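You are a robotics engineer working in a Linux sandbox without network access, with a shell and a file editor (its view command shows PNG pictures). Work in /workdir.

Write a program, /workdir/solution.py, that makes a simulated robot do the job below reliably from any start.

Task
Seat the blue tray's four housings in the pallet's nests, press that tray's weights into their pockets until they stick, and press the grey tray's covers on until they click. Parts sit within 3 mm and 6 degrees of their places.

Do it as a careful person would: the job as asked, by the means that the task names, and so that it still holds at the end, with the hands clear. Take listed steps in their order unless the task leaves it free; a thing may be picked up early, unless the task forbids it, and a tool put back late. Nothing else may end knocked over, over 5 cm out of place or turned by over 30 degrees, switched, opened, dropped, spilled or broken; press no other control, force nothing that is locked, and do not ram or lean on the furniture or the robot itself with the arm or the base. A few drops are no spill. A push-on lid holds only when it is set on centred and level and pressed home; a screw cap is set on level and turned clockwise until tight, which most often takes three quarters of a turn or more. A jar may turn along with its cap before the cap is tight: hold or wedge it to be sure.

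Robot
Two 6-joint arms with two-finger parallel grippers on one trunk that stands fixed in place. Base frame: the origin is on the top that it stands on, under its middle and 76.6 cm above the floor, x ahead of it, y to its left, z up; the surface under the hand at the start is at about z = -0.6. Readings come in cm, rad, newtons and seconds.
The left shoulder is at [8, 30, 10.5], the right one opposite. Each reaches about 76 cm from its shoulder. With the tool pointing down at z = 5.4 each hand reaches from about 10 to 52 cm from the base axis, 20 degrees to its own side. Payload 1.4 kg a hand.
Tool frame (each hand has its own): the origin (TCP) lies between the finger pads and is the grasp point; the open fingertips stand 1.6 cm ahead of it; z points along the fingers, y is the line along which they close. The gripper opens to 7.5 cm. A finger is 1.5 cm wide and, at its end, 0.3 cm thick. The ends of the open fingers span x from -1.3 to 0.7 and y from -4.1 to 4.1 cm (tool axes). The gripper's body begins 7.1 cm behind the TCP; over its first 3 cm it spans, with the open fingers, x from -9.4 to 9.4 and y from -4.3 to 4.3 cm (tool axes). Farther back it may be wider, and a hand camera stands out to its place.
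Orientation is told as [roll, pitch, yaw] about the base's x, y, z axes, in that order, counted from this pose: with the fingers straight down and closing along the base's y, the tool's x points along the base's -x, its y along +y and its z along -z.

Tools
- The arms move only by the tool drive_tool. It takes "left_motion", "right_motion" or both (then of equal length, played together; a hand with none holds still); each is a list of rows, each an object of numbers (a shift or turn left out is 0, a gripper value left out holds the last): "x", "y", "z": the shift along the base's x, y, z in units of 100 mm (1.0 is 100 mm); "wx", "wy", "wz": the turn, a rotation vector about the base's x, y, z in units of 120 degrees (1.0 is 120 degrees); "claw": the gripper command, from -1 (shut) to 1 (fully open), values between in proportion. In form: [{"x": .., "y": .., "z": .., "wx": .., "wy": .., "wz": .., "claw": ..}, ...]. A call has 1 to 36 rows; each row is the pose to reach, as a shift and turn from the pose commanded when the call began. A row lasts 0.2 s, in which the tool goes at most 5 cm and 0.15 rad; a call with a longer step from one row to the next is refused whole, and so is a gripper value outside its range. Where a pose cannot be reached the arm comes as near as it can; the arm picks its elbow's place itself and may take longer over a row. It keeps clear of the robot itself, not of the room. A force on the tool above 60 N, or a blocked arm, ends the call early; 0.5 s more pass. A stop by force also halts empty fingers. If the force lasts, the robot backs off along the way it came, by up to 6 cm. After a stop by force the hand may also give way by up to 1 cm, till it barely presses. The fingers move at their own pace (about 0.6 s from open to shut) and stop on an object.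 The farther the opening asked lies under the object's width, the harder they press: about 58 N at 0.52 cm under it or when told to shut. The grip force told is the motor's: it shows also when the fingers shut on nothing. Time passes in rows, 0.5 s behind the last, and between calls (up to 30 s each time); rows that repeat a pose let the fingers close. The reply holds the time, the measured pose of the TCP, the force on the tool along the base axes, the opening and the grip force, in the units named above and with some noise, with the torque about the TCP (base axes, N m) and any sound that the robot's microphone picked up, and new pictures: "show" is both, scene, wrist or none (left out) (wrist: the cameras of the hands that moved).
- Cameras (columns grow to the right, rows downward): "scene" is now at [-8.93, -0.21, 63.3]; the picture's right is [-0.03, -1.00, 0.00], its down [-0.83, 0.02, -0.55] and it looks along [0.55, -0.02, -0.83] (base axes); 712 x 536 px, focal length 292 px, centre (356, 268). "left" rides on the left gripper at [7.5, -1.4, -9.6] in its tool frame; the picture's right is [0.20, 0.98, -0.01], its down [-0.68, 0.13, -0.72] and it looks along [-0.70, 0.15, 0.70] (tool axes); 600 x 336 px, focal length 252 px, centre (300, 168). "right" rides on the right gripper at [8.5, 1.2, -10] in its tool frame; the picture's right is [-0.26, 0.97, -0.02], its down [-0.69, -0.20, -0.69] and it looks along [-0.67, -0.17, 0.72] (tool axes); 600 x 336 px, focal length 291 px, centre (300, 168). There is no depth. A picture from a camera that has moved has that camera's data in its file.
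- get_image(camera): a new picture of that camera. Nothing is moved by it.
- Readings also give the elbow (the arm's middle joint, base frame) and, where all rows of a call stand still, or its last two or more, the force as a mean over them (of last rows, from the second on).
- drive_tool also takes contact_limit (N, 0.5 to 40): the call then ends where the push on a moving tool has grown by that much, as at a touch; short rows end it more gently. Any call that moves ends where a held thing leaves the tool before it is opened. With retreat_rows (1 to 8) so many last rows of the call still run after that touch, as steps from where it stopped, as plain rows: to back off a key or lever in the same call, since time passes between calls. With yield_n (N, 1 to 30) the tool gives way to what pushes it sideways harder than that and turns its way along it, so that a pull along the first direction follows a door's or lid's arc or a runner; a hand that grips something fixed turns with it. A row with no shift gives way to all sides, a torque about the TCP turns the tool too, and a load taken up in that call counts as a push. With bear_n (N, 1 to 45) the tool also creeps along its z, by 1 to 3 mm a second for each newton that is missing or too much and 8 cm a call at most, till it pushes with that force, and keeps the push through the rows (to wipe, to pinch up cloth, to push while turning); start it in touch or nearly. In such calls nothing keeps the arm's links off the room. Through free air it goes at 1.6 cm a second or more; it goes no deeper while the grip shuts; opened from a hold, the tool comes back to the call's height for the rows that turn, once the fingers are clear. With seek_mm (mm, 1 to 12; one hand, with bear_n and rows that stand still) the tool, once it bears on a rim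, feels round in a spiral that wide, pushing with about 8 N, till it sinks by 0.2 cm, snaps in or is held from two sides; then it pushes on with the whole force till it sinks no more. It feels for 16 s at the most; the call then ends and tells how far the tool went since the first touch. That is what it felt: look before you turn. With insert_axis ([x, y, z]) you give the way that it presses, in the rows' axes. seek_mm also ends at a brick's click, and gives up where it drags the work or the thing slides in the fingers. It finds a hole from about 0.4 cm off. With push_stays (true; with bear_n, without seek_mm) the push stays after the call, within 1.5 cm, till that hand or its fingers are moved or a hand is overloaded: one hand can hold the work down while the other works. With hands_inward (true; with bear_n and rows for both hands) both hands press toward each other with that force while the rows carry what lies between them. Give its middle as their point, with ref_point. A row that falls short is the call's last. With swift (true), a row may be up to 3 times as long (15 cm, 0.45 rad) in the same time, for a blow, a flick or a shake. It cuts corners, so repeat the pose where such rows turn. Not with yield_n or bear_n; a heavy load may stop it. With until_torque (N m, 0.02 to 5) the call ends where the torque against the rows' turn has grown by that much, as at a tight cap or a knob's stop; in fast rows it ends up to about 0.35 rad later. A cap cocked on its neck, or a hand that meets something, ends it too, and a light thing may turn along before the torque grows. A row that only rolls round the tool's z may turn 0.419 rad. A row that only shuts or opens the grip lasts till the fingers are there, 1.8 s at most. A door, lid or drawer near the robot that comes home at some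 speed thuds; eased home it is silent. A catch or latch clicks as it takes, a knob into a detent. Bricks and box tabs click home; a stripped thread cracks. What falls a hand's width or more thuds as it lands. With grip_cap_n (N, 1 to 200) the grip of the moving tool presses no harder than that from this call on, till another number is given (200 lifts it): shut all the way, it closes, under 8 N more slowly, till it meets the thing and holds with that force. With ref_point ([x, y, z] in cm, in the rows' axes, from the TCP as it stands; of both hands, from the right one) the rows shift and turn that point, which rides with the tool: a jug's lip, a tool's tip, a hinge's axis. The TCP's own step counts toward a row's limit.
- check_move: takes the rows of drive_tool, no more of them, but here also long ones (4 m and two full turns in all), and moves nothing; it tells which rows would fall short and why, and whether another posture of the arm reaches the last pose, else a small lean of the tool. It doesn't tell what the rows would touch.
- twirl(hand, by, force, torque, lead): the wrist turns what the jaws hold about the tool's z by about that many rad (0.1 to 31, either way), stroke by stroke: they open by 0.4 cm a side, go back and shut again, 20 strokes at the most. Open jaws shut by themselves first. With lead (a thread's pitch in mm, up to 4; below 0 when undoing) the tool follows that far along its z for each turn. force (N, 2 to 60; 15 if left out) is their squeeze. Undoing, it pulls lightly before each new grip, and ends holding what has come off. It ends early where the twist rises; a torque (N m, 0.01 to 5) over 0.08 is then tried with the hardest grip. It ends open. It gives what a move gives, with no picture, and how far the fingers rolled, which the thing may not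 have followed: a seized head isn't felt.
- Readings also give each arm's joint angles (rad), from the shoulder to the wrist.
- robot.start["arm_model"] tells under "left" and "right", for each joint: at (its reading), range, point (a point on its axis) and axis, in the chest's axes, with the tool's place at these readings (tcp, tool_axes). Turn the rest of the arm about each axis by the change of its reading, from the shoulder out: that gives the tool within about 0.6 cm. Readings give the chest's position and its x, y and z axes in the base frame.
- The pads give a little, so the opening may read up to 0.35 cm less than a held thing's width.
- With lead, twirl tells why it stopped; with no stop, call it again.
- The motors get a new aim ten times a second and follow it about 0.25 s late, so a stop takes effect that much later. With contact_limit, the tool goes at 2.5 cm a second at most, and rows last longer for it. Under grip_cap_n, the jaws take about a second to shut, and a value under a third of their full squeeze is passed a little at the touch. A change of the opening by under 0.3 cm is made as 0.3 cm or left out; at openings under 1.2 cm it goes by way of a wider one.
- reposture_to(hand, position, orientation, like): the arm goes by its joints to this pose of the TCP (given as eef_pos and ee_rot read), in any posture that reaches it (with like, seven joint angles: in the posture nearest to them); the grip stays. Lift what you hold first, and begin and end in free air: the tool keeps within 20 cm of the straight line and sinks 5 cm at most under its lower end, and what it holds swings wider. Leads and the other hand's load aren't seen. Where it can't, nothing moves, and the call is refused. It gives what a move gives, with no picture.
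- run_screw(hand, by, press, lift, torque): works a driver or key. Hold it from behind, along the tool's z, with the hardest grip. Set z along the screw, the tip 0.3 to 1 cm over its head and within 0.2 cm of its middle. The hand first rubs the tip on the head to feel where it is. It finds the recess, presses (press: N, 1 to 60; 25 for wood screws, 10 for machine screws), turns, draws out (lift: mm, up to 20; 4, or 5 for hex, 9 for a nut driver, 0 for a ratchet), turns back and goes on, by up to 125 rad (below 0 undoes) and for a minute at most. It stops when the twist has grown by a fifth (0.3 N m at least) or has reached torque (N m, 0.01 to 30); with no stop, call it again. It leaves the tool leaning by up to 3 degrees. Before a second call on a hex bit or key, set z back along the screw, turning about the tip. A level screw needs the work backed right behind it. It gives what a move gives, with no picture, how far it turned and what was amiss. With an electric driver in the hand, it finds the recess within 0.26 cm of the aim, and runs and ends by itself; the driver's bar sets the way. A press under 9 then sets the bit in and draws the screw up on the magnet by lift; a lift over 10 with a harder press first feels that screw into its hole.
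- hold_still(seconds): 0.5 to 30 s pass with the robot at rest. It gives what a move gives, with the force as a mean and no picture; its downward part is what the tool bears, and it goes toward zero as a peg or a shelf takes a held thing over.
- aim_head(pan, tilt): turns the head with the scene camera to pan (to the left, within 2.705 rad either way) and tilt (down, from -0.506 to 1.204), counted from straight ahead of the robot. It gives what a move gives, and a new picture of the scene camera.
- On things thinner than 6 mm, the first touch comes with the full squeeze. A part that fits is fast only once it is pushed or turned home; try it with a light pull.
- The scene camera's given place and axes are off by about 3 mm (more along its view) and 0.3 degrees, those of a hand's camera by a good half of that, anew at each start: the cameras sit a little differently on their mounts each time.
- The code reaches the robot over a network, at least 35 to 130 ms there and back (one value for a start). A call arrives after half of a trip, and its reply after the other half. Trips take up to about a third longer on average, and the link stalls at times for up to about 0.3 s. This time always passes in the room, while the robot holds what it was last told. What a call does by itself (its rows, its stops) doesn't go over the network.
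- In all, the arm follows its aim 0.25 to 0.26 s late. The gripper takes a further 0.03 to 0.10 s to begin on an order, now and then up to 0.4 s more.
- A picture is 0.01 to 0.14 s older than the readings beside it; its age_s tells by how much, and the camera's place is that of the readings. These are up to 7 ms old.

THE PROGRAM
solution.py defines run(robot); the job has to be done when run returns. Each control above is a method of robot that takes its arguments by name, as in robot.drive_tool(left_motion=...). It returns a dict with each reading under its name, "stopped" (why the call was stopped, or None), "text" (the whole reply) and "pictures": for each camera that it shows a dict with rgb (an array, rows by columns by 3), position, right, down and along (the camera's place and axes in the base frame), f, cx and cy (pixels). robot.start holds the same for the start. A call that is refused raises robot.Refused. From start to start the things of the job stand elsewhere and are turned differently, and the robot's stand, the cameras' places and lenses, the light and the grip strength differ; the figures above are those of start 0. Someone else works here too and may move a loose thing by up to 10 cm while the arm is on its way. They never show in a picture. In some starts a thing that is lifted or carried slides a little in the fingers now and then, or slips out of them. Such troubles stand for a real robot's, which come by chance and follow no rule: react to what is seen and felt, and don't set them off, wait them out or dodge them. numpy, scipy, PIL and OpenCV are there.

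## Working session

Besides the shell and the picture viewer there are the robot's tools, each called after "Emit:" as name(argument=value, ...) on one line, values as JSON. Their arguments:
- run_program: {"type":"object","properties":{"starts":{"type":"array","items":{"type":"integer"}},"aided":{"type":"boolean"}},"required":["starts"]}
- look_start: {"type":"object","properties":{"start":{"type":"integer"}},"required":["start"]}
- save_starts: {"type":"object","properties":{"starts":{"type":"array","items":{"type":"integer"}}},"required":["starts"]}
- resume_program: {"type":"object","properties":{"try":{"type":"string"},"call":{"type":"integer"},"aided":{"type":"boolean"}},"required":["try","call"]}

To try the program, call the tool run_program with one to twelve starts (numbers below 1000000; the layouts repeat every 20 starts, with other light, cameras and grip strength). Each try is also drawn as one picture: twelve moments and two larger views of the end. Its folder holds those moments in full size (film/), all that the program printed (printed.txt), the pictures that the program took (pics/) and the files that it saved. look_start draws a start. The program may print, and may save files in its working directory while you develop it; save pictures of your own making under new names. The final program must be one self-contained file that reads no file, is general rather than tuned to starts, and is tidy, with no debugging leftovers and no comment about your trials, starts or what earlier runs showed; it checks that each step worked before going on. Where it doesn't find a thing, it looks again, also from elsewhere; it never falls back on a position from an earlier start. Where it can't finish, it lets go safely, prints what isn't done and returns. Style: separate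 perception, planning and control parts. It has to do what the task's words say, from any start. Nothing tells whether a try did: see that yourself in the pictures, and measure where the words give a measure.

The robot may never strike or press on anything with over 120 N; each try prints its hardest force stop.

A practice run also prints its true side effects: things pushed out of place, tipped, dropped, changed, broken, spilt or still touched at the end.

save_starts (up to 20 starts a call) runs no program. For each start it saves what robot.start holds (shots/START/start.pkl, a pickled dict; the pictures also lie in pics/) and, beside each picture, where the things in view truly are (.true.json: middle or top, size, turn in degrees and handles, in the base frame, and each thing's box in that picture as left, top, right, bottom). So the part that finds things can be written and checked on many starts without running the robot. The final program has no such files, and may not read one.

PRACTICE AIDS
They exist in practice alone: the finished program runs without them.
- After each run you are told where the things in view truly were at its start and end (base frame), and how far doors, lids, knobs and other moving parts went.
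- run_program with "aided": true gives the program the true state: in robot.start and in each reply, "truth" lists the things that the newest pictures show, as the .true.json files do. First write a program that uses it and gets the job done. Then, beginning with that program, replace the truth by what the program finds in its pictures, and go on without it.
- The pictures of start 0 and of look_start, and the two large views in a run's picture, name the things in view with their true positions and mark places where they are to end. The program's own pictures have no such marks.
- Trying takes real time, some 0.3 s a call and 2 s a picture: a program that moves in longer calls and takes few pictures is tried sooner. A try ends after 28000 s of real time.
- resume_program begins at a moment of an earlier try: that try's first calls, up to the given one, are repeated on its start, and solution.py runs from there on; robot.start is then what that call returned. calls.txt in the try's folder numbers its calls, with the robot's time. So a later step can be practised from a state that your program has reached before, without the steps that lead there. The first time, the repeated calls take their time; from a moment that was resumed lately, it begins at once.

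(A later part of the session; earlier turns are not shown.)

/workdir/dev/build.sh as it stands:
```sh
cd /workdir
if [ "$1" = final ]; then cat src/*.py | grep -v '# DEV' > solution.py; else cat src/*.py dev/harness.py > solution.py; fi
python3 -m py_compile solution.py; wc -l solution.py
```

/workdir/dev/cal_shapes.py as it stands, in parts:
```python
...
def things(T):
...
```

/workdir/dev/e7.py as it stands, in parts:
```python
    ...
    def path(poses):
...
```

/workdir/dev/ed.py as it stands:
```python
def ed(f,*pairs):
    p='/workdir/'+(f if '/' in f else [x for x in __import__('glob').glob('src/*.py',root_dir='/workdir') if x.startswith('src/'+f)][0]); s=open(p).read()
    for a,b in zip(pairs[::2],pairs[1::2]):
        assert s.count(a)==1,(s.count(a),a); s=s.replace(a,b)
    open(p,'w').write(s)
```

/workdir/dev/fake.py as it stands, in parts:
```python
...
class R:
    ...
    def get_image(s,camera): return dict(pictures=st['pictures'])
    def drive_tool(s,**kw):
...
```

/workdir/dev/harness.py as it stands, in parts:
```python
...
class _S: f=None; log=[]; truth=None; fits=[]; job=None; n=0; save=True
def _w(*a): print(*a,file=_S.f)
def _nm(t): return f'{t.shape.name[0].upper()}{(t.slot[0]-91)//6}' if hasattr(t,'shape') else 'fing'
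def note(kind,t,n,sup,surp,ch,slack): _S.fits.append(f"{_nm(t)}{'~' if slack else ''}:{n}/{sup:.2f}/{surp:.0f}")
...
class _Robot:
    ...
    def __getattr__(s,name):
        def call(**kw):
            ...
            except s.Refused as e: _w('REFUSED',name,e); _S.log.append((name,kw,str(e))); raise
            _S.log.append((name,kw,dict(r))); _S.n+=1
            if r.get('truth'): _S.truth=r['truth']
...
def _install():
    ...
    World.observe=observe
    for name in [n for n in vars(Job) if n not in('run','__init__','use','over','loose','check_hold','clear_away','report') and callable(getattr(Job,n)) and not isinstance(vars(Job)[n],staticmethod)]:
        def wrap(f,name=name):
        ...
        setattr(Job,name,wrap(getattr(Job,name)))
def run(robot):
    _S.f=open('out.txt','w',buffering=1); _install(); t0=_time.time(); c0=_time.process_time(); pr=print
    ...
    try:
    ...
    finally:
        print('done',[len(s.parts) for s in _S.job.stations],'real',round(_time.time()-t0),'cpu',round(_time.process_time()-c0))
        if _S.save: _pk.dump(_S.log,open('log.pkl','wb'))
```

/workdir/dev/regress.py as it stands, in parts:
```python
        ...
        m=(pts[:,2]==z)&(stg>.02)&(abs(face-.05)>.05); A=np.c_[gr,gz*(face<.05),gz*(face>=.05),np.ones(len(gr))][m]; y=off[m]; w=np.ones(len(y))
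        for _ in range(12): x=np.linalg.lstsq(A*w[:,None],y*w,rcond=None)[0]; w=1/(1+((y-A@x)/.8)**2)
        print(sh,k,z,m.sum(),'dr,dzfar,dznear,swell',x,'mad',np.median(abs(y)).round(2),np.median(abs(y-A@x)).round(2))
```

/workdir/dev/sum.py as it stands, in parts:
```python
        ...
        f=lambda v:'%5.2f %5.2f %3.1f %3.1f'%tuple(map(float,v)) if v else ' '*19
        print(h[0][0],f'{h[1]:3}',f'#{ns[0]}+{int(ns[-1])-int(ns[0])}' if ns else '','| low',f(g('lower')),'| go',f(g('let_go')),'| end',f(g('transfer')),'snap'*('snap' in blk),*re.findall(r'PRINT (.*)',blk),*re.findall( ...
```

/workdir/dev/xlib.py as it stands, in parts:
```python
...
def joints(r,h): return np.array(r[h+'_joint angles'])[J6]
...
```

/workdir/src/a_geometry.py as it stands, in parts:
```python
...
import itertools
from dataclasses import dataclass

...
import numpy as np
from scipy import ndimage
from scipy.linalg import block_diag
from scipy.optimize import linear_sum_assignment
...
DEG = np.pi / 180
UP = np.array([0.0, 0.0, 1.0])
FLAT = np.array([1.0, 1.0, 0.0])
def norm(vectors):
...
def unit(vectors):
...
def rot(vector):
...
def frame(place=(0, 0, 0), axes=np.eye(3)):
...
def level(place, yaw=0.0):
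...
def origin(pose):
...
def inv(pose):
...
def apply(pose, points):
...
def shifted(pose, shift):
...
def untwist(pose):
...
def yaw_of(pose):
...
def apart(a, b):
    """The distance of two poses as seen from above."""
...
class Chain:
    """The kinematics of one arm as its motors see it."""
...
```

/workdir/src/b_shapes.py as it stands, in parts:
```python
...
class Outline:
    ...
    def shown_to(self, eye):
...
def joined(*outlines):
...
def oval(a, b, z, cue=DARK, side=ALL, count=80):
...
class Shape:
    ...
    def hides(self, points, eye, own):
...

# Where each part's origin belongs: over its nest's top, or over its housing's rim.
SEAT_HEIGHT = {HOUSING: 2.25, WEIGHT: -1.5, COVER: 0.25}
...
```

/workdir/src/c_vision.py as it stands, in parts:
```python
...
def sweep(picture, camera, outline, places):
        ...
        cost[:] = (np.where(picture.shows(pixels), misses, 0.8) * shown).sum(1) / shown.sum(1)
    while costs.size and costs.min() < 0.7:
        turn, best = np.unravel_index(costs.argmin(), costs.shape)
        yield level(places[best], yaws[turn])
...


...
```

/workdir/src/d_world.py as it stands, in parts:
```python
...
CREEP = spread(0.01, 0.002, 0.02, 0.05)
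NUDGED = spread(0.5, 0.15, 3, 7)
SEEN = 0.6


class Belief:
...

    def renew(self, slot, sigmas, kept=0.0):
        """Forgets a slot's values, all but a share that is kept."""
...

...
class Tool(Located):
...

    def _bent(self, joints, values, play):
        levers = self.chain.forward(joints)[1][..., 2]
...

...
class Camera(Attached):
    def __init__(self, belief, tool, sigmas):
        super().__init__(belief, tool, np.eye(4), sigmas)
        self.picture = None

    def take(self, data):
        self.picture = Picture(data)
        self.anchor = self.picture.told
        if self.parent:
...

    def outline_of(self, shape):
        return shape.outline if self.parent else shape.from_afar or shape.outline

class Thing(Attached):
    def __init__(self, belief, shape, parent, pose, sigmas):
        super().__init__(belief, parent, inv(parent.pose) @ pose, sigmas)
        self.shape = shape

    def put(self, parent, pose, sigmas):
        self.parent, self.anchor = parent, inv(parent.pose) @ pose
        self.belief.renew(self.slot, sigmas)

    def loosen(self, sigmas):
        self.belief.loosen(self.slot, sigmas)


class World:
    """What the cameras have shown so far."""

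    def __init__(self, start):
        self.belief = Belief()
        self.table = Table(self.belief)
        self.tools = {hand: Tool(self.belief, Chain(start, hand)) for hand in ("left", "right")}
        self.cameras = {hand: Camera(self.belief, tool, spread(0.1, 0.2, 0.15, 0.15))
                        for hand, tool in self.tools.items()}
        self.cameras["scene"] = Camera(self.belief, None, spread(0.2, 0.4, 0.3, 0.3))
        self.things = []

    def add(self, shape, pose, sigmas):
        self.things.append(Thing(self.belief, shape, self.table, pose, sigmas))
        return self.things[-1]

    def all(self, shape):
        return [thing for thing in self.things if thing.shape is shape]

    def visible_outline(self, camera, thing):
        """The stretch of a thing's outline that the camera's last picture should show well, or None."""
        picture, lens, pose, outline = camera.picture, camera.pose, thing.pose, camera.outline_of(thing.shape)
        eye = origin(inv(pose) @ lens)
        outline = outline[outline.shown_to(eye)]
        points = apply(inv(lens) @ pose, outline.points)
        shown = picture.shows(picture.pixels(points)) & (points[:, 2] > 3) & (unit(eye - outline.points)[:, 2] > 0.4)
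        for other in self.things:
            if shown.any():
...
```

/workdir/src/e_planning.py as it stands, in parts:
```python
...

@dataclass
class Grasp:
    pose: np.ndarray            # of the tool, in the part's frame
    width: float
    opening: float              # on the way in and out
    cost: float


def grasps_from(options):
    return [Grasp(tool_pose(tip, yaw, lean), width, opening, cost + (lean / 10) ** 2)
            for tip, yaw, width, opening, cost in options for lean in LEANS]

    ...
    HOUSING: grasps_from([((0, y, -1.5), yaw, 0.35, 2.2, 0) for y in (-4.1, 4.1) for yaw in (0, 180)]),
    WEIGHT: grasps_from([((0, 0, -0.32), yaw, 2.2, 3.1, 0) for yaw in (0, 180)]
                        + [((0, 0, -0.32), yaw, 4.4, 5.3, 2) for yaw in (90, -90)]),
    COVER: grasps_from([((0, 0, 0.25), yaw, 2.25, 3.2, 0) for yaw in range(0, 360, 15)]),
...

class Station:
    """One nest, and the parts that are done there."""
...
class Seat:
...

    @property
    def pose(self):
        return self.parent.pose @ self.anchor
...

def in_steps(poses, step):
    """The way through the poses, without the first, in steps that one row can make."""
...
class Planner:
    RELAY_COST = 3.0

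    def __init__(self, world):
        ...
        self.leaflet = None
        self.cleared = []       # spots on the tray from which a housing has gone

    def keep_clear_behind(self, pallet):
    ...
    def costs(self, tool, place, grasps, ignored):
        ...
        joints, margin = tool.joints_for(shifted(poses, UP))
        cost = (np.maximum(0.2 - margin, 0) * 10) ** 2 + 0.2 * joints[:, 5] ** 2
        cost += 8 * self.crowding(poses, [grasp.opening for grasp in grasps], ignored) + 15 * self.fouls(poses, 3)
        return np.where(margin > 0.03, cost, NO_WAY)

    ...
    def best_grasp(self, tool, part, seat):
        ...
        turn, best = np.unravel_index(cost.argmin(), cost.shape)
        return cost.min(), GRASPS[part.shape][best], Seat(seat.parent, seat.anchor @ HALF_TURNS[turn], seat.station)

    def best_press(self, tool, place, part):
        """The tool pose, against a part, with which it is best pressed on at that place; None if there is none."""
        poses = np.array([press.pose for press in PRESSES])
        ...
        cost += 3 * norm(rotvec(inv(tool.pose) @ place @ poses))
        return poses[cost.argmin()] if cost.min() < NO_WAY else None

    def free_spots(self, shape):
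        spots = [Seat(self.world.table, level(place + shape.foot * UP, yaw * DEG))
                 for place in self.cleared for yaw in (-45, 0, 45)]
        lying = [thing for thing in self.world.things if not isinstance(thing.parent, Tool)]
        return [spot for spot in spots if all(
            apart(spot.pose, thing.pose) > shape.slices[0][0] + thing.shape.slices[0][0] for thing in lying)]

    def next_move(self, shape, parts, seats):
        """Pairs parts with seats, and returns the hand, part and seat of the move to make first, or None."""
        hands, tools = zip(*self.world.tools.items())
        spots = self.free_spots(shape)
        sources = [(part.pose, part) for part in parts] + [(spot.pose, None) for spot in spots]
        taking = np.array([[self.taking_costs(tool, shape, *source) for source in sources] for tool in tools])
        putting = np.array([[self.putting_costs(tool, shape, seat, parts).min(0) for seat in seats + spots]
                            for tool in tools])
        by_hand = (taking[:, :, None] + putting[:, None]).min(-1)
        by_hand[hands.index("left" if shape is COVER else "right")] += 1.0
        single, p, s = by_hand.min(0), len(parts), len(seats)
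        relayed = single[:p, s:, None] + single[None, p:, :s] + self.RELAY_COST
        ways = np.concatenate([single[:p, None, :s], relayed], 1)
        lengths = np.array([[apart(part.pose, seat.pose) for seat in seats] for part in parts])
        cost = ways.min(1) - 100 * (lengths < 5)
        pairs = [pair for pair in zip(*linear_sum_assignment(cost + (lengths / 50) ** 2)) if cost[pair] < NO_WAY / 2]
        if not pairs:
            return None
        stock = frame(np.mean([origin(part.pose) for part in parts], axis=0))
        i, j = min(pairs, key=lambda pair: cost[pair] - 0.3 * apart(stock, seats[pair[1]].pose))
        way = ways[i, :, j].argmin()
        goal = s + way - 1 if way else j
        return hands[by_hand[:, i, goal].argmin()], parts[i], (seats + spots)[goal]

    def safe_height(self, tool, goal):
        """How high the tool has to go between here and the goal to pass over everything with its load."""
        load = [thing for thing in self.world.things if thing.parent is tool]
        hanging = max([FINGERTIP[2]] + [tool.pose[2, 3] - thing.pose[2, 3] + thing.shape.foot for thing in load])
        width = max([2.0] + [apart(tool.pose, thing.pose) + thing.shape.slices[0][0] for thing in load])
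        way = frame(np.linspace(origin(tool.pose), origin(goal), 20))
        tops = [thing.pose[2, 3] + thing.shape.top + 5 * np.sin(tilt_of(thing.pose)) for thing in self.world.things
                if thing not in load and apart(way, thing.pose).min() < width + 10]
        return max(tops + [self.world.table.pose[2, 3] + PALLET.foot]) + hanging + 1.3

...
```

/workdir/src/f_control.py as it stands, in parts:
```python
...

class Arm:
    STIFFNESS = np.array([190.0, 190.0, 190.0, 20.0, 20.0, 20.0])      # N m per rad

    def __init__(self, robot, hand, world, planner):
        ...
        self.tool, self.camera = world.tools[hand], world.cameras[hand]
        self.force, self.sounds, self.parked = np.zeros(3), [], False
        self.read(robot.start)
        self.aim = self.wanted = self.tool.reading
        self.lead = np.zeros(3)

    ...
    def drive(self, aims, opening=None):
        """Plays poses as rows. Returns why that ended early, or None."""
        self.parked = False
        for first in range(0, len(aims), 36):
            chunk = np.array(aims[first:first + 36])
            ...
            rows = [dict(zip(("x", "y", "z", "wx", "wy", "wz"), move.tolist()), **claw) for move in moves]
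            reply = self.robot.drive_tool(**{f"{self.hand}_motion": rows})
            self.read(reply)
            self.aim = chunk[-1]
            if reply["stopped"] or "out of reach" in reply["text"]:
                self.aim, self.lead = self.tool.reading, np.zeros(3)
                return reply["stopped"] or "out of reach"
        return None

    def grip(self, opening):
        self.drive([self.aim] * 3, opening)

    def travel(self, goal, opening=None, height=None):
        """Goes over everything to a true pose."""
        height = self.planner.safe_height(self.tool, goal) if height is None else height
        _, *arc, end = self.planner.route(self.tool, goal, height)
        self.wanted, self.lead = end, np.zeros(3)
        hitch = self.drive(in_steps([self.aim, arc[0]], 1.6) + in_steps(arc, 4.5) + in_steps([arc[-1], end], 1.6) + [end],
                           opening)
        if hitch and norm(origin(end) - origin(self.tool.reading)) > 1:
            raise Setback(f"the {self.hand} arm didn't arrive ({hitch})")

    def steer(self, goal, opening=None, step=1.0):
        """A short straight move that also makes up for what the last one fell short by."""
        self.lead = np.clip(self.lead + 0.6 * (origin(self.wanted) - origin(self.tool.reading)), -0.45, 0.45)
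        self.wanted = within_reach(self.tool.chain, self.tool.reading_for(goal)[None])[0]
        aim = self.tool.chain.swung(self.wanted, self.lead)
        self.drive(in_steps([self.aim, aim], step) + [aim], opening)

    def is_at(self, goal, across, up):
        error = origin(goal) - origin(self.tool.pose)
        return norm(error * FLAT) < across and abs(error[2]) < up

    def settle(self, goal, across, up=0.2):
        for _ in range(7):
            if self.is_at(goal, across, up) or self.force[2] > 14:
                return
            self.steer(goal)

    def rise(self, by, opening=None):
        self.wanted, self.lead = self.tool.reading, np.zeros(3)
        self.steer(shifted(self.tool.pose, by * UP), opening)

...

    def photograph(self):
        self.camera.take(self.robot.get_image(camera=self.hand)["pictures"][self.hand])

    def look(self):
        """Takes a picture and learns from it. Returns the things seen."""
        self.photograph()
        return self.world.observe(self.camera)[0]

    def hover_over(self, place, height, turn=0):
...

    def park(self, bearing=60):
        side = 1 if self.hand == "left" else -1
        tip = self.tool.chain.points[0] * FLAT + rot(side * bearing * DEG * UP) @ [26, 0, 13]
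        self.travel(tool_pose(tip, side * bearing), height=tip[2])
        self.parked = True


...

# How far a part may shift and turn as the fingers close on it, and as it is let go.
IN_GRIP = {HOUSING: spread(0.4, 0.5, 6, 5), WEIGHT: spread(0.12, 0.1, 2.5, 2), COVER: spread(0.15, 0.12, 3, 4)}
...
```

View /workdir/v/a.png

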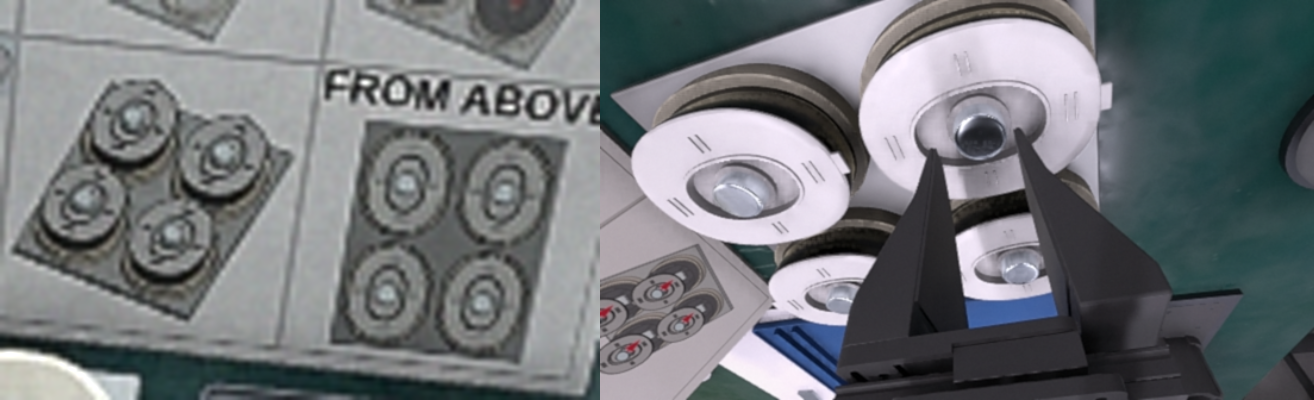

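```bash
cd /workdir && export OMP_NUM_THREADS=1 && cp -r src /tmp/src_015b && python3 - <<'E'
import sys; sys.path.insert(0,'dev')
from ed import ed
s=open('src/d_world.py').read()
s=s[:s.index('class Thing(Attached):')]+'''class Thing(Attached):
    def __init__(self, belief, shape, parent):
        super().__init__(belief, parent, np.eye(4), np.zeros(6))
        self.shape = shape
        self.fast = False       # seated, stuck or clicked on its parent

    def put(self, parent, pose, sigmas, fast=False):
        self.parent, self.anchor, self.fast = parent, inv(parent.pose) @ pose, fast
        self.belief.renew(self.slot, sigmas)

    def loosen(self, sigmas):
        self.belief.loosen(self.slot, sigmas)

    def rides_on(self, other):
        return self is other or isinstance(self.parent, Thing) and self.parent.rides_on(other)


class World:
    """What the cameras have shown so far."""

    def __init__(self, start):
        self.belief = Belief()
        self.table = Table(self.belief)
        self.tools = {hand: Tool(self.belief, Chain(start, hand)) for hand in ("left", "right")}
        self.cameras = {hand: Camera(self.belief, tool, spread(0.1, 0.2, 0.15, 0.15))
                        for hand, tool in self.tools.items()}
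        self.cameras["scene"] = Camera(self.belief, None, spread(0.2, 0.4, 0.3, 0.3))
        self.pallet = Thing(self.belief, PALLET, self.table)
        self.things = []        # those whose place is known; the others are missing, each with its last place
        self.missing = dict.fromkeys([self.pallet] + [Thing(self.belief, shape, self.table)
                                                      for shape in PARTS for _ in NESTS])

    def all(self, shape):
        return [thing for thing in self.things if thing.shape is shape]

    def lose(self, thing):
        self.things.remove(thing)
        self.missing[thing], thing.fast = origin(thing.pose), False

    def visible_outline(self, camera, thing):
        """The stretch of a thing's outline that the camera's last picture should show well, or None."""
        picture, lens, pose, outline = camera.picture, camera.pose, thing.pose, camera.outline_of(thing.shape)
        eye = origin(inv(pose) @ lens)
        outline = outline[outline.shown_to(eye)]
        points = apply(inv(lens) @ pose, outline.points)
        shown = picture.shows(picture.pixels(points)) & (points[:, 2] > 3) & (unit(eye - outline.points)[:, 2] > 0.4)
        for other in self.things:
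            if shown.any():
                into = inv(other.pose)
                shown &= ~other.shape.hides(apply(into @ pose, outline.points), origin(into @ lens), other is thing)
        enough = 0.06 if thing.shape is PALLET else 0.35
        return outline[shown] if shown.mean() > enough else None

    def _measure(self, camera, target, outline, slack=np.zeros(6), support=SEEN):
        pose, _, covariance = self.belief.expect(camera.view_of(target))
        covariance = covariance + np.diag(slack ** 2)
        fit = fit_outline(camera.picture, outline, pose, covariance)
        change = untwist(inv(pose) @ fit.pose)
        surprise = change @ np.linalg.solve(covariance, change)
        note(fit, target, len(outline), fit.support, surprise, change, slack.any())  # DEV
        if fit.support < support or surprise > 30:
            return False
        target.loosen(slack)
        self.belief.absorb(camera.view_of(target), fit)
        return True

    def measure(self, camera, thing, **leeway):
        """Looks for a thing at its expected place, give or take a slack, and learns from it if it is there."""
        outline = self.visible_outline(camera, thing)
        return outline is not None and self._measure(camera, thing, outline, **leeway)

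    def measure_fingers(self, camera):
        return self._measure(camera, camera.parent, open_fingers())

    def observe(self, camera, slacks):
        """Learns from the camera's last picture, allowing some things a slack. Returns those seen and those missed."""
        def prominence(thing):
            outline = self.visible_outline(camera, thing)
            return len(outline) / norm(origin(thing.pose) - origin(camera.pose)) if outline else 0

        def attempt(tool_slack):
            self.belief.restore(before)
            (camera.parent or camera).loosen(tool_slack)
            return [thing for thing in due if not self.measure(camera, thing)], self.belief.saved()

        camera.mask_gripper()
        for thing in self.things:
            thing.loosen(CREEP)
        ranks = {thing: prominence(thing) for thing in self.things}
        due = sorted(filter(ranks.get, ranks), key=lambda thing: (thing.parent is not camera.parent, -ranks[thing]))
        before = self.belief.saved()
        missed, after = attempt(np.zeros(6))
        landmarks = [thing in missed for thing in due if thing.parent is not camera.parent]
        if camera.parent and sum(landmarks) >= max(2, len(landmarks) / 2):
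            missed, after = min((missed, after), attempt(5 * Tool.WARP), key=lambda outcome: len(outcome[0]))
            self.belief.restore(after)
        missed = {thing for thing in missed
                  if not (thing in slacks and self.measure(camera, thing, slack=slacks[thing]))}
        return set(due) - missed, missed

    def likely_places(self, camera, shape, places, on_tray):
        """Those of the places where the last picture has a shape's colour, and perhaps its tray's round it."""
        picture, view = camera.picture, inv(camera.pose)
        own, tray = colour_masks(picture)
        a, b, _ = shape.slices[0]

        def share(mask, ring):
            return share_of(mask, picture, apply(view, places)[:, None] + ring.points @ view[:3, :3].T)

        inner = 0.6 if shape is WEIGHT else 0.85
        face = joined(*map(oval(inner * a, inner * b, 0, count=12).moved, shape.middles))
        places = places[share(own[shape], face) > 0.55]
        if not on_tray:
            return places
        surround = oval(a + 1.2, b + 1.2, -0.6 * shape.foot, count=24)
        return places[share(tray[shape], surround) > (0.2 if shape is HOUSING else 0.5)]

    def grid(self, shape, near, radius):
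        """Places round a point, at the height at which a shape rests."""
        steps = np.arange(-radius, radius, 0.3 if shape is WEIGHT else 0.45)
        places = np.stack(np.meshgrid(steps, steps, 0.0), -1).reshape(-1, 3)
        return places[norm(places) < radius] + near * FLAT + origin(self.table.pose) + shape.rest * UP

    def lay_there_at_first(self, thing):
        """Whether the first overview already shows something like a thing at the thing's place."""
        scene = self.cameras["scene"]
        pose, _, covariance = self.belief.expect(scene.view_of(thing))
        outline = scene.outline_of(thing.shape)
        outline = outline[outline.shown_to(origin(inv(pose)))]
        return fit_outline(scene.first_picture, outline, pose, covariance).support > SEEN

    def identify(self, camera, thing, poses, sigmas, stray=False):
        """Takes a missing thing to be at the first of the poses that the last picture bears out."""
        for pose in poses:
            if any(apart(pose, other.pose) < 1.6 * thing.shape.slices[0][1] for other in self.all(thing.shape)):
                continue
            before = self.belief.saved()
            thing.put(self.table, pose, sigmas)
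            self.things.append(thing)
            if self.measure(camera, thing, support=FOUND) and not (stray and self.lay_there_at_first(thing)):
                thing.loosen(spread(0.1, 0, 0, 4 if thing.shape is HOUSING else 1))
                del self.missing[thing]
                return
            self.things.remove(thing)
            self.belief.restore(before)

    def search_pallet(self, camera):
        last = self.missing[self.pallet]
        if last is None:
            places = self.likely_places(camera, PALLET, self.grid(PALLET, np.array([30.0, 0, 0]), 40), False)
            outline = PALLET.outline
        else:
            places, outline = self.grid(PALLET, last, STRAY_RANGE), self.visible_outline(camera, self.pallet)
        poses = sweep(camera.picture, camera.pose, outline or PALLET.outline, places)
        self.identify(camera, self.pallet, poses, spread(0.5, 0.05, 0.05, 8))

    def search_parts(self, camera):
        """Searches the last picture for the missing parts: on their trays, then anywhere near their last places."""
        def poses(shape, near, radius, on_tray):
            places = self.likely_places(camera, shape, self.grid(shape, near, radius), on_tray)
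            yield from sweep(camera.picture, camera.pose, camera.outline_of(shape), places)

        on_trays = {shape: poses(shape, origin(self.pallet.pose), 38 if shape is COVER else 47, True) for shape in PARTS}
        for part, last in list(self.missing.items()):
            if last is None:
                self.identify(camera, part, on_trays[part.shape], spread(0.5, 0.05, 0.7, 8))
                continue
            self.identify(camera, part, poses(part.shape, last, STRAY_RANGE, True), ASTRAY)
            if part in self.missing:
                self.identify(camera, part, poses(part.shape, last, STRAY_RANGE, False), ASTRAY, stray=True)


'''
open('src/d_world.py','w').write(s)
ed('d','''NUDGED = spread(0.5, 0.15, 3, 7)
SEEN = 0.6
''','''NUDGED = spread(0.5, 0.3, 5, 7)
ASTRAY = spread(1.0, 1.2, 6, 8)
STRAY_RANGE = 14                # how far from its last place a part is searched for
SEEN, FOUND = 0.6, 0.75         # the support that a fit needs where a thing is expected, and elsewhere
''','''    def renew(self, slot''','''    def saved(self):
        return self.mean.copy(), self.covariance.copy()

    def restore(self, saved):
        self.mean, self.covariance = map(np.copy, saved)

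    def renew(self, slot''','''    def _bent(self''','''    def loosen(self, sigmas):
        self.belief.loosen(self.warp, sigmas)

    def _bent(self''','''        self.picture = None

    def take(self, data):
        self.picture = Picture(data)
''','''        self.picture = self.first_picture = None

    def take(self, data):
        self.picture = Picture(data)
        self.first_picture = self.first_picture or self.picture
''','''    def outline_of(self''','''    def view_of(self, target):
        """The model for a target's pose in this camera's frame."""
        return lambda values: inv(self.pose_for(values)) @ target.pose_for(values)

    def outline_of(self''')
ed('b','''# Where each part's''','''PARTS = (HOUSING, WEIGHT, COVER)
# Where each part's''')
ed('c','''    while costs.size and costs.min() < 0.7:
        turn''','''    for _ in range(12):
        if costs.min(initial=1) > 0.7:
            return
        turn''')
E
grep -n "overview" runs/015_start*/out.txt | head -20
```

```text
runs/015_start0/out.txt:2:> overview
runs/015_start10/out.txt:2:> overview
runs/015_start14/out.txt:2:> overview
runs/015_start14/out.txt:193:> overview
runs/015_start7/out.txt:2:> overview
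```

```bash
cd /workdir && export OMP_NUM_THREADS=1 && python3 - <<'E'
import sys; sys.path.insert(0,'dev')
from ed import ed
s=open('src/e_planning.py').read()
a,b=s.index('class Station:'),s.index('    @property\n    def pose(self):')
s=s[:a]+'''@dataclass
class Seat:
    """A place for a part: its final one in the pallet or a housing, or a spot to put it down on the way."""
    parent: Located
    anchor: np.ndarray

    @property
    def final(self):
        return isinstance(self.parent, Thing)

'''+s[b:]
a,b=s.index('    def free_spots'),s.index('    def safe_height')
s=s[:a]+'''    def free_spots(self, shape):
        spots = [Seat(self.world.table, level(place + shape.foot * UP, yaw * DEG))
                 for place in self.cleared for yaw in (-45, 0, 45, 90)]
        lying = [thing for thing in self.world.things if not isinstance(thing.parent, Tool)]
        return [spot for spot in spots if not any(in_the_way(thing, shape, spot.pose) for thing in lying)]

    def best_spot(self, tool, part):
        """Where a tool can best put down the part that it holds; None if nowhere."""
        grasp = [Grasp(inv(part.pose) @ tool.pose, tool.opening, tool.opening + 1, 0)]
        spots = [Seat(spot.parent, spot.anchor @ turn) for spot in self.free_spots(part.shape) for turn in HALF_TURNS]
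        cost = [self.costs(tool, spot.pose, grasp, [part])[0] + apart(spot.pose, part.pose) / 20 for spot in spots]
        return spots[np.argmin(cost)] if spots and min(cost) < NO_WAY else None

    def note_taking(self, part):
        if part.parent is self.world.table and part.shape is not WEIGHT and not part.strayed:
            self.cleared.append(origin(inv(self.world.table.pose) @ part.pose) - part.shape.foot * UP)

    def loose_parts(self):
        return [thing for thing in self.world.things if thing.shape in PARTS and not thing.fast]

    def open_seats(self, shape):
        """The seats that are ready for a part of that shape."""
        def has(seat, kind):
            return any(part.fast and apart(part.pose, seat.pose) < 3 for part in self.world.all(kind))

        height = SEAT_HEIGHT[shape] * UP
        if shape is HOUSING:
            seats = [Seat(self.world.pallet, frame(nest + height)) for nest in NESTS]
        else:
            seats = [Seat(housing, frame(height)) for housing in self.world.all(HOUSING) if housing.fast]
        given_up = [part for part in self.loose_parts() if len(self.tried[part]) >= self.TRIES]
        return [seat for seat in seats if not has(seat, shape) and (shape is not COVER or has(seat, WEIGHT))
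                and not any(in_the_way(part, HOUSING, seat.pose) for part in given_up)]

    def next_move(self):
        """The hand, part and seat of the move to make now, or None. Housings go before weights before covers."""
        for shape in PARTS:
            parts = [part for part in self.loose_parts() if part.shape is shape and len(self.tried[part]) < self.TRIES]
            seats = self.open_seats(shape)
            move = parts and seats and self.first_move(shape, parts, seats)
            if move:
                hand, part, _ = move
                self.tried[part].append(hand)
                return move
        return None

    def first_move(self, shape, parts, seats):
        """Pairs parts with seats, directly or by way of a spot where they change hands, and picks a pair."""
        hands, tools = zip(*self.world.tools.items())
        spots = self.free_spots(shape)
        sources = [(part.pose, part) for part in parts] + [(spot.pose, None) for spot in spots]
        taking = np.array([[self.taking_costs(tool, shape, *source) for source in sources] for tool in tools])
        putting = np.array([[self.putting_costs(tool, shape, seat, parts).min(0) for seat in seats + spots]
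                            for tool in tools])
        by_hand = (taking[:, :, None] + putting[:, None]).min(-1)
        by_hand[hands.index("left" if shape is COVER else "right")] += self.FAR_HAND_COST
        for i, part in enumerate(parts):
            for hand in self.tried[part][1:]:
                by_hand[hands.index(hand), i] += self.FAILED_HAND_COST
        single, p, s = by_hand.min(0), len(parts), len(seats)
        relayed = single[:p, s:, None] + single[None, p:, :s] + self.RELAY_COST
        ways = np.concatenate([single[:p, None, :s], relayed], 1)
        lengths = np.array([[apart(part.pose, seat.pose) for seat in seats] for part in parts])
        urgent = np.array([[bool(self.tried[part]) or part.strayed] for part in parts])
        cost = ways.min(1) - 100 * (lengths < 5) - 50 * urgent
        pairs = [pair for pair in zip(*linear_sum_assignment(cost + (lengths / 50) ** 2)) if cost[pair] < NO_WAY / 2]
        if not pairs:
            return None
        stock = frame(np.mean([origin(part.pose) for part in parts], axis=0))
        i, j = min(pairs, key=lambda pair: cost[pair] - 0.3 * apart(stock, seats[pair[1]].pose))
        way = ways[i, :, j].argmin()
        goal = s + way - 1 if way else j
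        return hands[by_hand[:, i, goal].argmin()], parts[i], (seats + spots)[goal]

'''+s[b:]
open('src/e_planning.py','w').write(s)
ed('e','''    RELAY_COST = 3.0
''','''    RELAY_COST, FAR_HAND_COST, FAILED_HAND_COST = 4.0, 1.0, 2.0
    TRIES = 7                   # for one part
''','''a housing has gone
''','''a part has gone
        self.tried = defaultdict(list)      # the hands that have gone for each part
''','spots on the tray from','spots on the trays from',', seat.station)',')',
'''def in_steps(''','''def in_the_way(thing, shape, pose):
    """Whether, seen from above, a thing overlaps a part of that shape at that pose."""
    a, b, _ = shape.slices[0]
    footprint = np.concatenate([oval(k * a, k * b, 0, count=24).points for k in (0.2, 0.5, 0.75, 1)])
    return thing.shape.contains(apply(inv(thing.pose) @ pose, footprint) * FLAT - 5 * UP, 0.3).any()


def in_steps(''',
'''+ 0.2 * joints[:, 5] ** 2
''','''+ 0.2 * joints[:, 5] ** 2
        cost += (np.maximum(1.15 - joints[:, 2], 0) / 0.3) ** 2
''',
'''((0, 0, -0.32), yaw, 2.2''','''((0, 0, -0.38), yaw, 2.2''','''((0, 0, -0.32), yaw, 4.4''','''((0, 0, -0.38), yaw, 4.4''',
'''        load = [thing for thing in self.world.things if thing.parent is tool]
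''','''        load = self.world.held_by(tool)
''')
ed('a','from dataclasses','from collections import defaultdict\nfrom dataclasses','from scipy import ndimage\n','')
ed('d','''on its parent
''','''on its parent
        self.strayed = False    # it has been missed where it should have been
''','''thing.fast = origin(thing.pose), False''','''thing.fast, thing.strayed = origin(thing.pose), False, True''',
'''    def lose(self''','''    def held_by(self, tool):
        return [thing for thing in self.things if thing.parent is tool]

    def lose(self''')
s=open('src/f_control.py').read()
s=s[:s.index('# How far a part may shift and turn')]+'''# How far a part may shift and turn as the fingers close on it, as it is let go, and once it is home.
IN_GRIP = {HOUSING: spread(0.4, 0.5, 6, 5), WEIGHT: spread(0.12, 0.1, 2.5, 2), COVER: spread(0.15, 0.12, 3, 4)}
LET_GO = {HOUSING: spread(0.3, 0.3, 4, 4), WEIGHT: spread(0.1, 0.15, 3, 2), COVER: spread(0.15, 0.15, 2, 2)}
HOME = {HOUSING: spread(0.04, 0.02, 0.3, 1.3), WEIGHT: spread(0.1, 0.02, 0.3, 2), COVER: spread(0.05, 0.02, 0.3, 0.7)}
# How far work on them may shift the things underneath.
JOLT = {PALLET: spread(0.03, 0, 0, 0.15), HOUSING: spread(0.015, 0, 0, 0.5)}
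# How far a part may seem to lie off its seat (see Seat.offset): as it is let go, and after it has snapped in.
SEATED = {HOUSING: (0.25, 0.25, 4.0, 4.5), WEIGHT: (0.22, 0.35, 5.0, 5.0)}
SNAPPED = (0.4, 0.45, 8.0, 8.0)
# How far over its seat a part is lined up, and how far beside its seat's middle a cover is tried in turn.
LINE_UP = {HOUSING: 1.2, WEIGHT: 0.65, COVER: 0.95}
COVER_TRIES = ((0, 0, 0), (0, 0, 0), (0.13, 0, 0), (-0.07, 0.11, 0), (-0.07, -0.11, 0))
MOST_MOVES = 45


class Transfer:
    """One arm taking one part to a seat and making it fast there."""

    def __init__(self, arm, part, seat):
        self.arm, self.part, self.seat, self.shape = arm, part, seat, part.shape
        self.world, self.planner = arm.world, arm.planner

    def look(self, slack=NUDGED):
        return self.arm.look({self.part: slack})

    def expect_part(self, where):
        seen, _ = self.look()
        if self.part not in seen:
            self.world.lose(self.part)
            raise Setback(f"a {self.shape.name} isn't {where}")

    def pick(self):
        arm, part = self.arm, self.part
        _, grasp, self.seat = self.planner.best_grasp(arm.tool, part, self.seat)
        clear = self.shape.top - origin(grasp.pose @ frame(FINGERTIP))[2]

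        def above(gap):
            return shifted(part.pose @ grasp.pose, (clear + gap) * UP)

        if part.strayed:
            arm.travel(above(7), FULLY_OPEN)
            self.expect_part("where it was seen")
            _, grasp, self.seat = self.planner.best_grasp(arm.tool, part, self.seat)
        arm.travel(above(3.5), grasp.opening)
        self.expect_part("where it was seen")
        arm.settle(above(0.7), 0.25)
        self.expect_part("where it was seen")
        arm.settle(above(0.7), 0.3, 0.3)
        arm.settle(part.pose @ grasp.pose, 0.2, 0.15 if self.shape is HOUSING else 0.08)
        arm.grip(0)
        if abs(arm.tool.opening - grasp.width) > 0.25:
            arm.grip(grasp.opening)
            arm.rise(clear + 1)
            part.loosen(LET_GO[self.shape])
            raise Setback(f"the fingers missed a {self.shape.name}")
        self.planner.note_taking(part)
        arm.take(part, IN_GRIP[self.shape])
        arm.rise(1.5)
        self.look()

    def place(self):
        self.bring()
        self.arm.sounds.clear()
        if self.shape is COVER and self.seat.final:
            self.click_on()
            return
        self.lower()
        self.let_go()
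        if self.seat.final and (self.seat.offset(self.part) < SEATED[self.shape]).all():
            if self.shape is HOUSING:
                self.part.fast = True
            else:
                self.press_in()

    def over(self, gap, aside=(0, 0, 0)):
        """The tool pose that holds the part that far over its seat."""
        return shifted(self.seat.pose, gap * UP + aside) @ inv(self.part.pose) @ self.arm.tool.pose

    def look_at_seat(self):
        seen, missed = self.look()
        if self.part in missed and self.shape is not WEIGHT:
            raise Setback(f"a {self.shape.name} has shifted in the fingers")
        votes = [thing in seen for thing in seen | missed if thing.rides_on(self.world.pallet)]
        if self.seat.final and self.seat.parent not in seen and 2 * sum(votes) <= len(votes):
            raise Setback(f"the seat for a {self.shape.name} isn't where it was")

    def bring(self):
        self.arm.travel(self.over(4.0))
        self.part.loosen(IN_GRIP[self.shape] / 3)
        self.look_at_seat()

    def lower(self, aside=(0, 0, 0)):
        """Lines the part up just over its seat, and lowers it till it touches."""
        arm, start = self.arm, LINE_UP[self.shape]
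        tolerance, step = (0.2, 0.4) if self.shape is HOUSING or not self.seat.final else (0.07, 0.17)
        for _ in range(4):
            arm.settle(self.over(start, aside), tolerance)
            self.look_at_seat()
            if arm.is_at(self.over(start, aside), 1.5 * tolerance, 0.3):
                break
        free = max(arm.force[2], 0)
        for gap in np.arange(start - step, -0.1, -step):
            arm.steer(self.over(gap, aside))
            if arm.force[2] > free + 6:
                break

    def let_go(self, home=False):
        arm, part, seat = self.arm, self.part, self.seat
        if home or self.shape is HOUSING and seat.final:
            part.put(seat.parent, seat.pose, HOME[self.shape])
        else:
            aside = (origin(part.pose) - origin(seat.pose)) * FLAT
            part.put(seat.parent, shifted(seat.pose, aside), LET_GO[self.shape])
        arm.release()
        arm.rise(3.0 if self.shape is HOUSING else 1.5)
        for thing in self.world.things:
            if thing is not part and part.rides_on(thing):
                thing.loosen(JOLT[thing.shape])
        self.expect_part("where it was let go")

    def confirm_snap(self):
        if self.arm.snapped() and (self.seat.offset(self.part) < SNAPPED).all():
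            self.part.put(self.seat.parent, self.seat.pose, HOME[self.shape], fast=True)

    def click_on(self):
        for aside in COVER_TRIES:
            self.lower(aside)
            if self.arm.press_home():
                break
            self.part.loosen(IN_GRIP[COVER] / 2)
        self.let_go(home=self.arm.snapped())
        self.confirm_snap()

    def press_in(self):
        """Presses on a part that lies in its seat with the shut fingers."""
        arm = self.arm
        goal = self.seat.pose @ self.planner.best_press(arm.tool, self.seat.pose, self.part)
        arm.steer(shifted(goal, 1.0 * UP), 0)
        arm.settle(shifted(goal, 0.5 * UP), 0.15)
        arm.steer(goal)
        arm.press_home()
        arm.rise(3)
        self.part.loosen(LET_GO[self.shape])
        self.expect_part("where it was pressed")
        self.confirm_snap()


class Job:
    def __init__(self, robot):
        self.robot = robot
        self.world = World(robot.start)
        self.planner = Planner(self.world)
        self.arms = {hand: Arm(robot, hand, self.world, self.planner) for hand in self.world.tools}

    def run(self):
        try:
            self.take_stock()
            self.planner.keep_clear_behind(self.world.pallet)
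            for hand in ("right", "left"):
                self.calibrate(hand)
            self.assemble()
        except Setback as trouble:
            print(f"Giving up: {trouble}.")
        for arm in self.arms.values():
            self.stand_down(arm)
        self.report()

    def use(self, hand):
        """Gets the other arm out of a hand's way."""
        for arm in self.arms.values():
            if arm.hand != hand and not arm.parked:
                arm.park(NEAR_BERTH)
        return self.arms[hand]

    def take_stock(self):
        """Checks everything from above, and searches for what is missing from more and more sides."""
        world, scene = self.world, self.world.cameras["scene"]
        doubted = {thing for thing in world.things if not thing.fast and not isinstance(thing.parent, Tool)}
        for berth in (NEAR_BERTH, FAR_BERTH):
            for arm in self.arms.values():
                arm.park(berth)
            scene.take(self.robot.get_image(camera="scene")["pictures"]["scene"])
            doubted &= world.observe(scene, {})[1]
            while doubted and berth is FAR_BERTH:
                world.lose(doubted.pop())
            world.search(scene)
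            if not world.missing and not doubted:
                return
        for place in self.planner.places_to_search():
            if world.missing:
                self.search_by_hand(place)
        if world.pallet in world.missing:
            raise Setback("the pallet is nowhere to be seen")

    def search_by_hand(self, place):
        arm = self.use("left" if place[1] > 0 else "right")
        arm.hover_over(place, 13)
        arm.look({})
        self.world.search(arm.camera)

    def calibrate(self, hand):
        """Looks at the pallet from a few sides, to learn where an arm's tool and camera truly are."""
        for height, turn in ((10, 0), (7, 45), (7, -45)):
            arm = self.use(hand)
            arm.hover_over(origin(self.world.pallet.pose), height, turn)
            seen, _ = arm.look({}, at_fingers=True)
            if self.world.pallet not in seen:
                self.take_stock()

    def assemble(self):
        in_doubt = False
        for _ in range(MOST_MOVES):
            try:
                if in_doubt:
                    self.take_stock()
                    for arm in self.arms.values():
                        self.put_down(arm)
                move = self.planner.next_move()
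                if move:
                    hand, part, seat = move
                    transfer = Transfer(self.use(hand), part, seat)
                    transfer.pick()
                    transfer.place()
                elif in_doubt:
                    return
                in_doubt = not move
            except Setback as trouble:
                print(f"Setback: {trouble}.")
                in_doubt = True

    def put_down(self, arm):
        """Frees a hand that still holds a part."""
        for part in self.world.held_by(arm.tool):
            spot = self.planner.best_spot(arm.tool, part)
            if spot:
                self.use(arm.hand).travel(Transfer(arm, part, spot).over(3.0))
            arm.set_down(part)

    def stand_down(self, arm):
        try:
            self.put_down(arm)
            if not arm.parked:
                arm.park(NEAR_BERTH)
        except Setback as trouble:
            print(f"Setback: {trouble}.")

    def report(self):
        undone = {shape: len(NESTS) - sum(part.fast for part in self.world.all(shape)) for shape in PARTS}
        if any(undone.values()):
            print("Not done:", ", ".join(f"{count} {shape.name}(s)" for shape, count in undone.items() if count))
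        else:
            print("All housings are seated, with their weights stuck and their covers clicked on.")


def run(robot):
    Job(robot).run()
'''
open('src/f_control.py','w').write(s)
ed('f','''class Arm:
''','''# Where a hand waits: its bearing from the arm's base in degrees, its distance and its height.
NEAR_BERTH, FAR_BERTH = (60, 26, 13), (85, 38, 14)


class Arm:
''','''np.zeros(3), [], False
''','''np.zeros(3), [], None
        self.held_width = 0.0
''','self.parked = False\n        for first','self.parked = None\n        for first',
'''            reply = self.robot.drive_tool(**{f"{self.hand}_motion": rows})
            self.read(reply)
            self.aim = chunk[-1]
            if reply["stopped"] or "out of reach" in reply["text"]:
                self.aim, self.lead = self.tool.reading, np.zeros(3)
                return reply["stopped"] or "out of reach"
        return None
''','''            try:
                reply = self.robot.drive_tool(**{f"{self.hand}_motion": rows})
            except self.robot.Refused as refusal:
                raise Setback(f"a move was refused ({refusal})") from refusal
            self.read(reply)
            hitch = reply["stopped"] or "out of reach" in reply["text"] and "out of reach"
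            self.aim = self.tool.reading if hitch else chunk[-1]
            self.check_load()
            if hitch:
                self.lead = np.zeros(3)
                return hitch
        return None

    def take(self, part, sigmas):
        part.put(self.tool, part.pose, sigmas)
        self.held_width = self.tool.opening

    def check_load(self):
        for part in self.world.held_by(self.tool):
            if self.tool.opening < max(0.5 * self.held_width, self.held_width - 0.4):
                part.put(self.world.table, part.pose, ASTRAY)
                self.world.lose(part)
                raise Setback(f"a {part.shape.name} slipped out of the fingers")

    def release(self):
        self.grip(max(self.tool.opening + 1.0, 2.2))

    def set_down(self, part):
        """Lowers a held part by touch, wherever the hand is, and lets go."""
        free = max(self.force[2], 0)
        goal = self.tool.pose
        for _ in range(int((part.pose[2, 3] - part.shape.foot - self.world.table.pose[2, 3]) / 0.4) + 2):
            goal = shifted(goal, -0.4 * UP)
            self.steer(goal)
            if self.force[2] > free + 7:
                break
        part.put(self.world.table, level(origin(part.pose), yaw_of(part.pose)), NUDGED)
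        self.release()
        self.rise(3)
''','''    def photograph(self):
        self.camera.take(self.robot.get_image(camera=self.hand)["pictures"][self.hand])

    def look(self):
        """Takes a picture and learns from it. Returns the things seen."""
        self.photograph()
        return self.world.observe(self.camera)[0]
''','''    def look(self, slacks, at_fingers=False):
        """Takes a picture and learns from it. Returns the things seen and those missed."""
        self.camera.take(self.robot.get_image(camera=self.hand)["pictures"][self.hand])
        if at_fingers:
            self.world.measure_fingers(self.camera)
        return self.world.observe(self.camera, slacks)
''','''    def park(self, bearing=60):
        side = 1 if self.hand == "left" else -1
        tip = self.tool.chain.points[0] * FLAT + rot(side * bearing * DEG * UP) @ [26, 0, 13]
        self.travel(tool_pose(tip, side * bearing), height=tip[2])
        self.parked = True
''','''    def park(self, berth):
        if self.parked is not berth:
            bearing, distance, height = berth
            bearing *= 1 if self.hand == "left" else -1
            tip = self.tool.chain.points[0] * FLAT + rot(bearing * DEG * UP) @ [distance, 0, height]
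            self.travel(tool_pose(tip, bearing), height=height)
            self.parked = berth
''','''        self.wanted = self.tool.reading
        asked''','''        self.wanted, self.lead = self.tool.reading, np.zeros(3)
        asked''')
ed('d','''    def search_parts(self, camera):
        """Searches the last picture for the missing parts: on their trays, then anywhere near their last places."""
''','''    def search(self, camera):
        """Searches the last picture for what is missing: for parts on their trays, then near their last places."""
''','''        on_trays = {''','''        if self.pallet in self.missing:
            self.search_pallet(camera)
        if self.pallet in self.missing:
            return
        on_trays = {''')
ed('e','''; None if there is none."""''','''."""''','''poses[cost.argmin()] if cost.min() < NO_WAY else None''','poses[cost.argmin()]',
'''    def safe_height(''','''    def places_to_search(self):
        """Where a hand's camera should look: where missing things last were, then all along the work area."""
        world = self.world
        middle = origin(world.pallet.pose) if world.pallet in world.things else np.array([30.0, 0, 0])
        places = [last for last in world.missing.values() if last is not None]
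        if len(places) < len(world.missing):
            places += [middle + (x, y, 0) for x, y in ((0, -26), (0, 0), (0, 26), (14, 26))]
        return [place * FLAT + origin(world.table.pose) for place in places]

    def safe_height(''')
# harness
s=open('dev/harness.py').read()
a,b=s.index("    for name in [n for n in vars(Job)"),s.index("def run(robot):")
s=s[:a]+'''    def wrap(f,name):
        def g(self,*a,**k):
            T=isinstance(self,Transfer)
            _w('>','transfer' if name=='pick' else name,*([self.arm.hand,_nm(self.part),origin(self.seat.pose)] if T else []),*[x for x in a if isinstance(x,(str,tuple,np.ndarray))]); r=f(self,*a,**k)
            if T and name!='pick': _w('<','transfer' if name=='place' else name,'offset',self.seat.offset(self.part),origin(self.part.pose)-origin(self.seat.pose))
            if name=='take_stock': _w('<',name,*_S.fits,'missing',*map(_nm,self.world.missing)); _S.fits=[]
            return r
        return g
    for C,names in((Job,'take_stock search_by_hand calibrate stand_down'),(Transfer,'pick place lower let_go confirm_snap')):
        for name in names.split(): setattr(C,name,wrap(getattr(C,name),name))
'''+s[b:]
s=s.replace("'done',[len(s.parts) for s in _S.job.stations],","")
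s=s.replace("        if _S.save:","        if _S.save:").replace("_S.log.append((name,kw,dict(r)))","_S.log.append((name,kw,dict(r)))")
open('dev/harness.py','w').write(s)
ed('dev/sum.py',"f(g('transfer'))","f(g('confirm_snap')),'L%d'%blk.count('> lower') if blk.count('> lower')>1 else ''")
E
sh dev/build.sh; for s in 7 10; do python3 dev/fake.py $s 2>&1 | tail -5; done; head -5 /tmp/fake/out.txt | cut -c1-300; df -h /workdir | tail -1; du -sh runs
```

```text
1633 solution.py
All housings are seated, with their weights stuck and their covers clicked on.
real 33 cpu 32
time 373.5500000000004 calls 291 0
All housings are seated, with their weights stuck and their covers clicked on.
real 32 cpu 31
time 366.3500000000003 calls 305 0
> take_stock
  #1 t3 take_stock.park.travel l13 [19.03 52.55 14.55] e [0. 0. 0.] F [-1  0 -1] o 7.5 
  #2 t6 take_stock.park.travel r13 [ 19.03 -52.57  14.55] e [0. 0. 0.] F [0 0 0] o 7.5 
  #3 LOOK
< take_stock P0:632/0.88/0 H1:76/0.95/0 H2:77/0.96/2 H3:79/0.97/1 H4:78/0.88/0 W5:60/1.00/0 W6:60/0.92/1 W7:60/1.00/0 W8:49/0.94/2 C9:128/0.91/0 C10:128/0.91/1 C11:128/0.91/1 C12:128/0.87/0 missing
/dev/vda        252G  2.7G   79G   4% /
1.2G	runs
```

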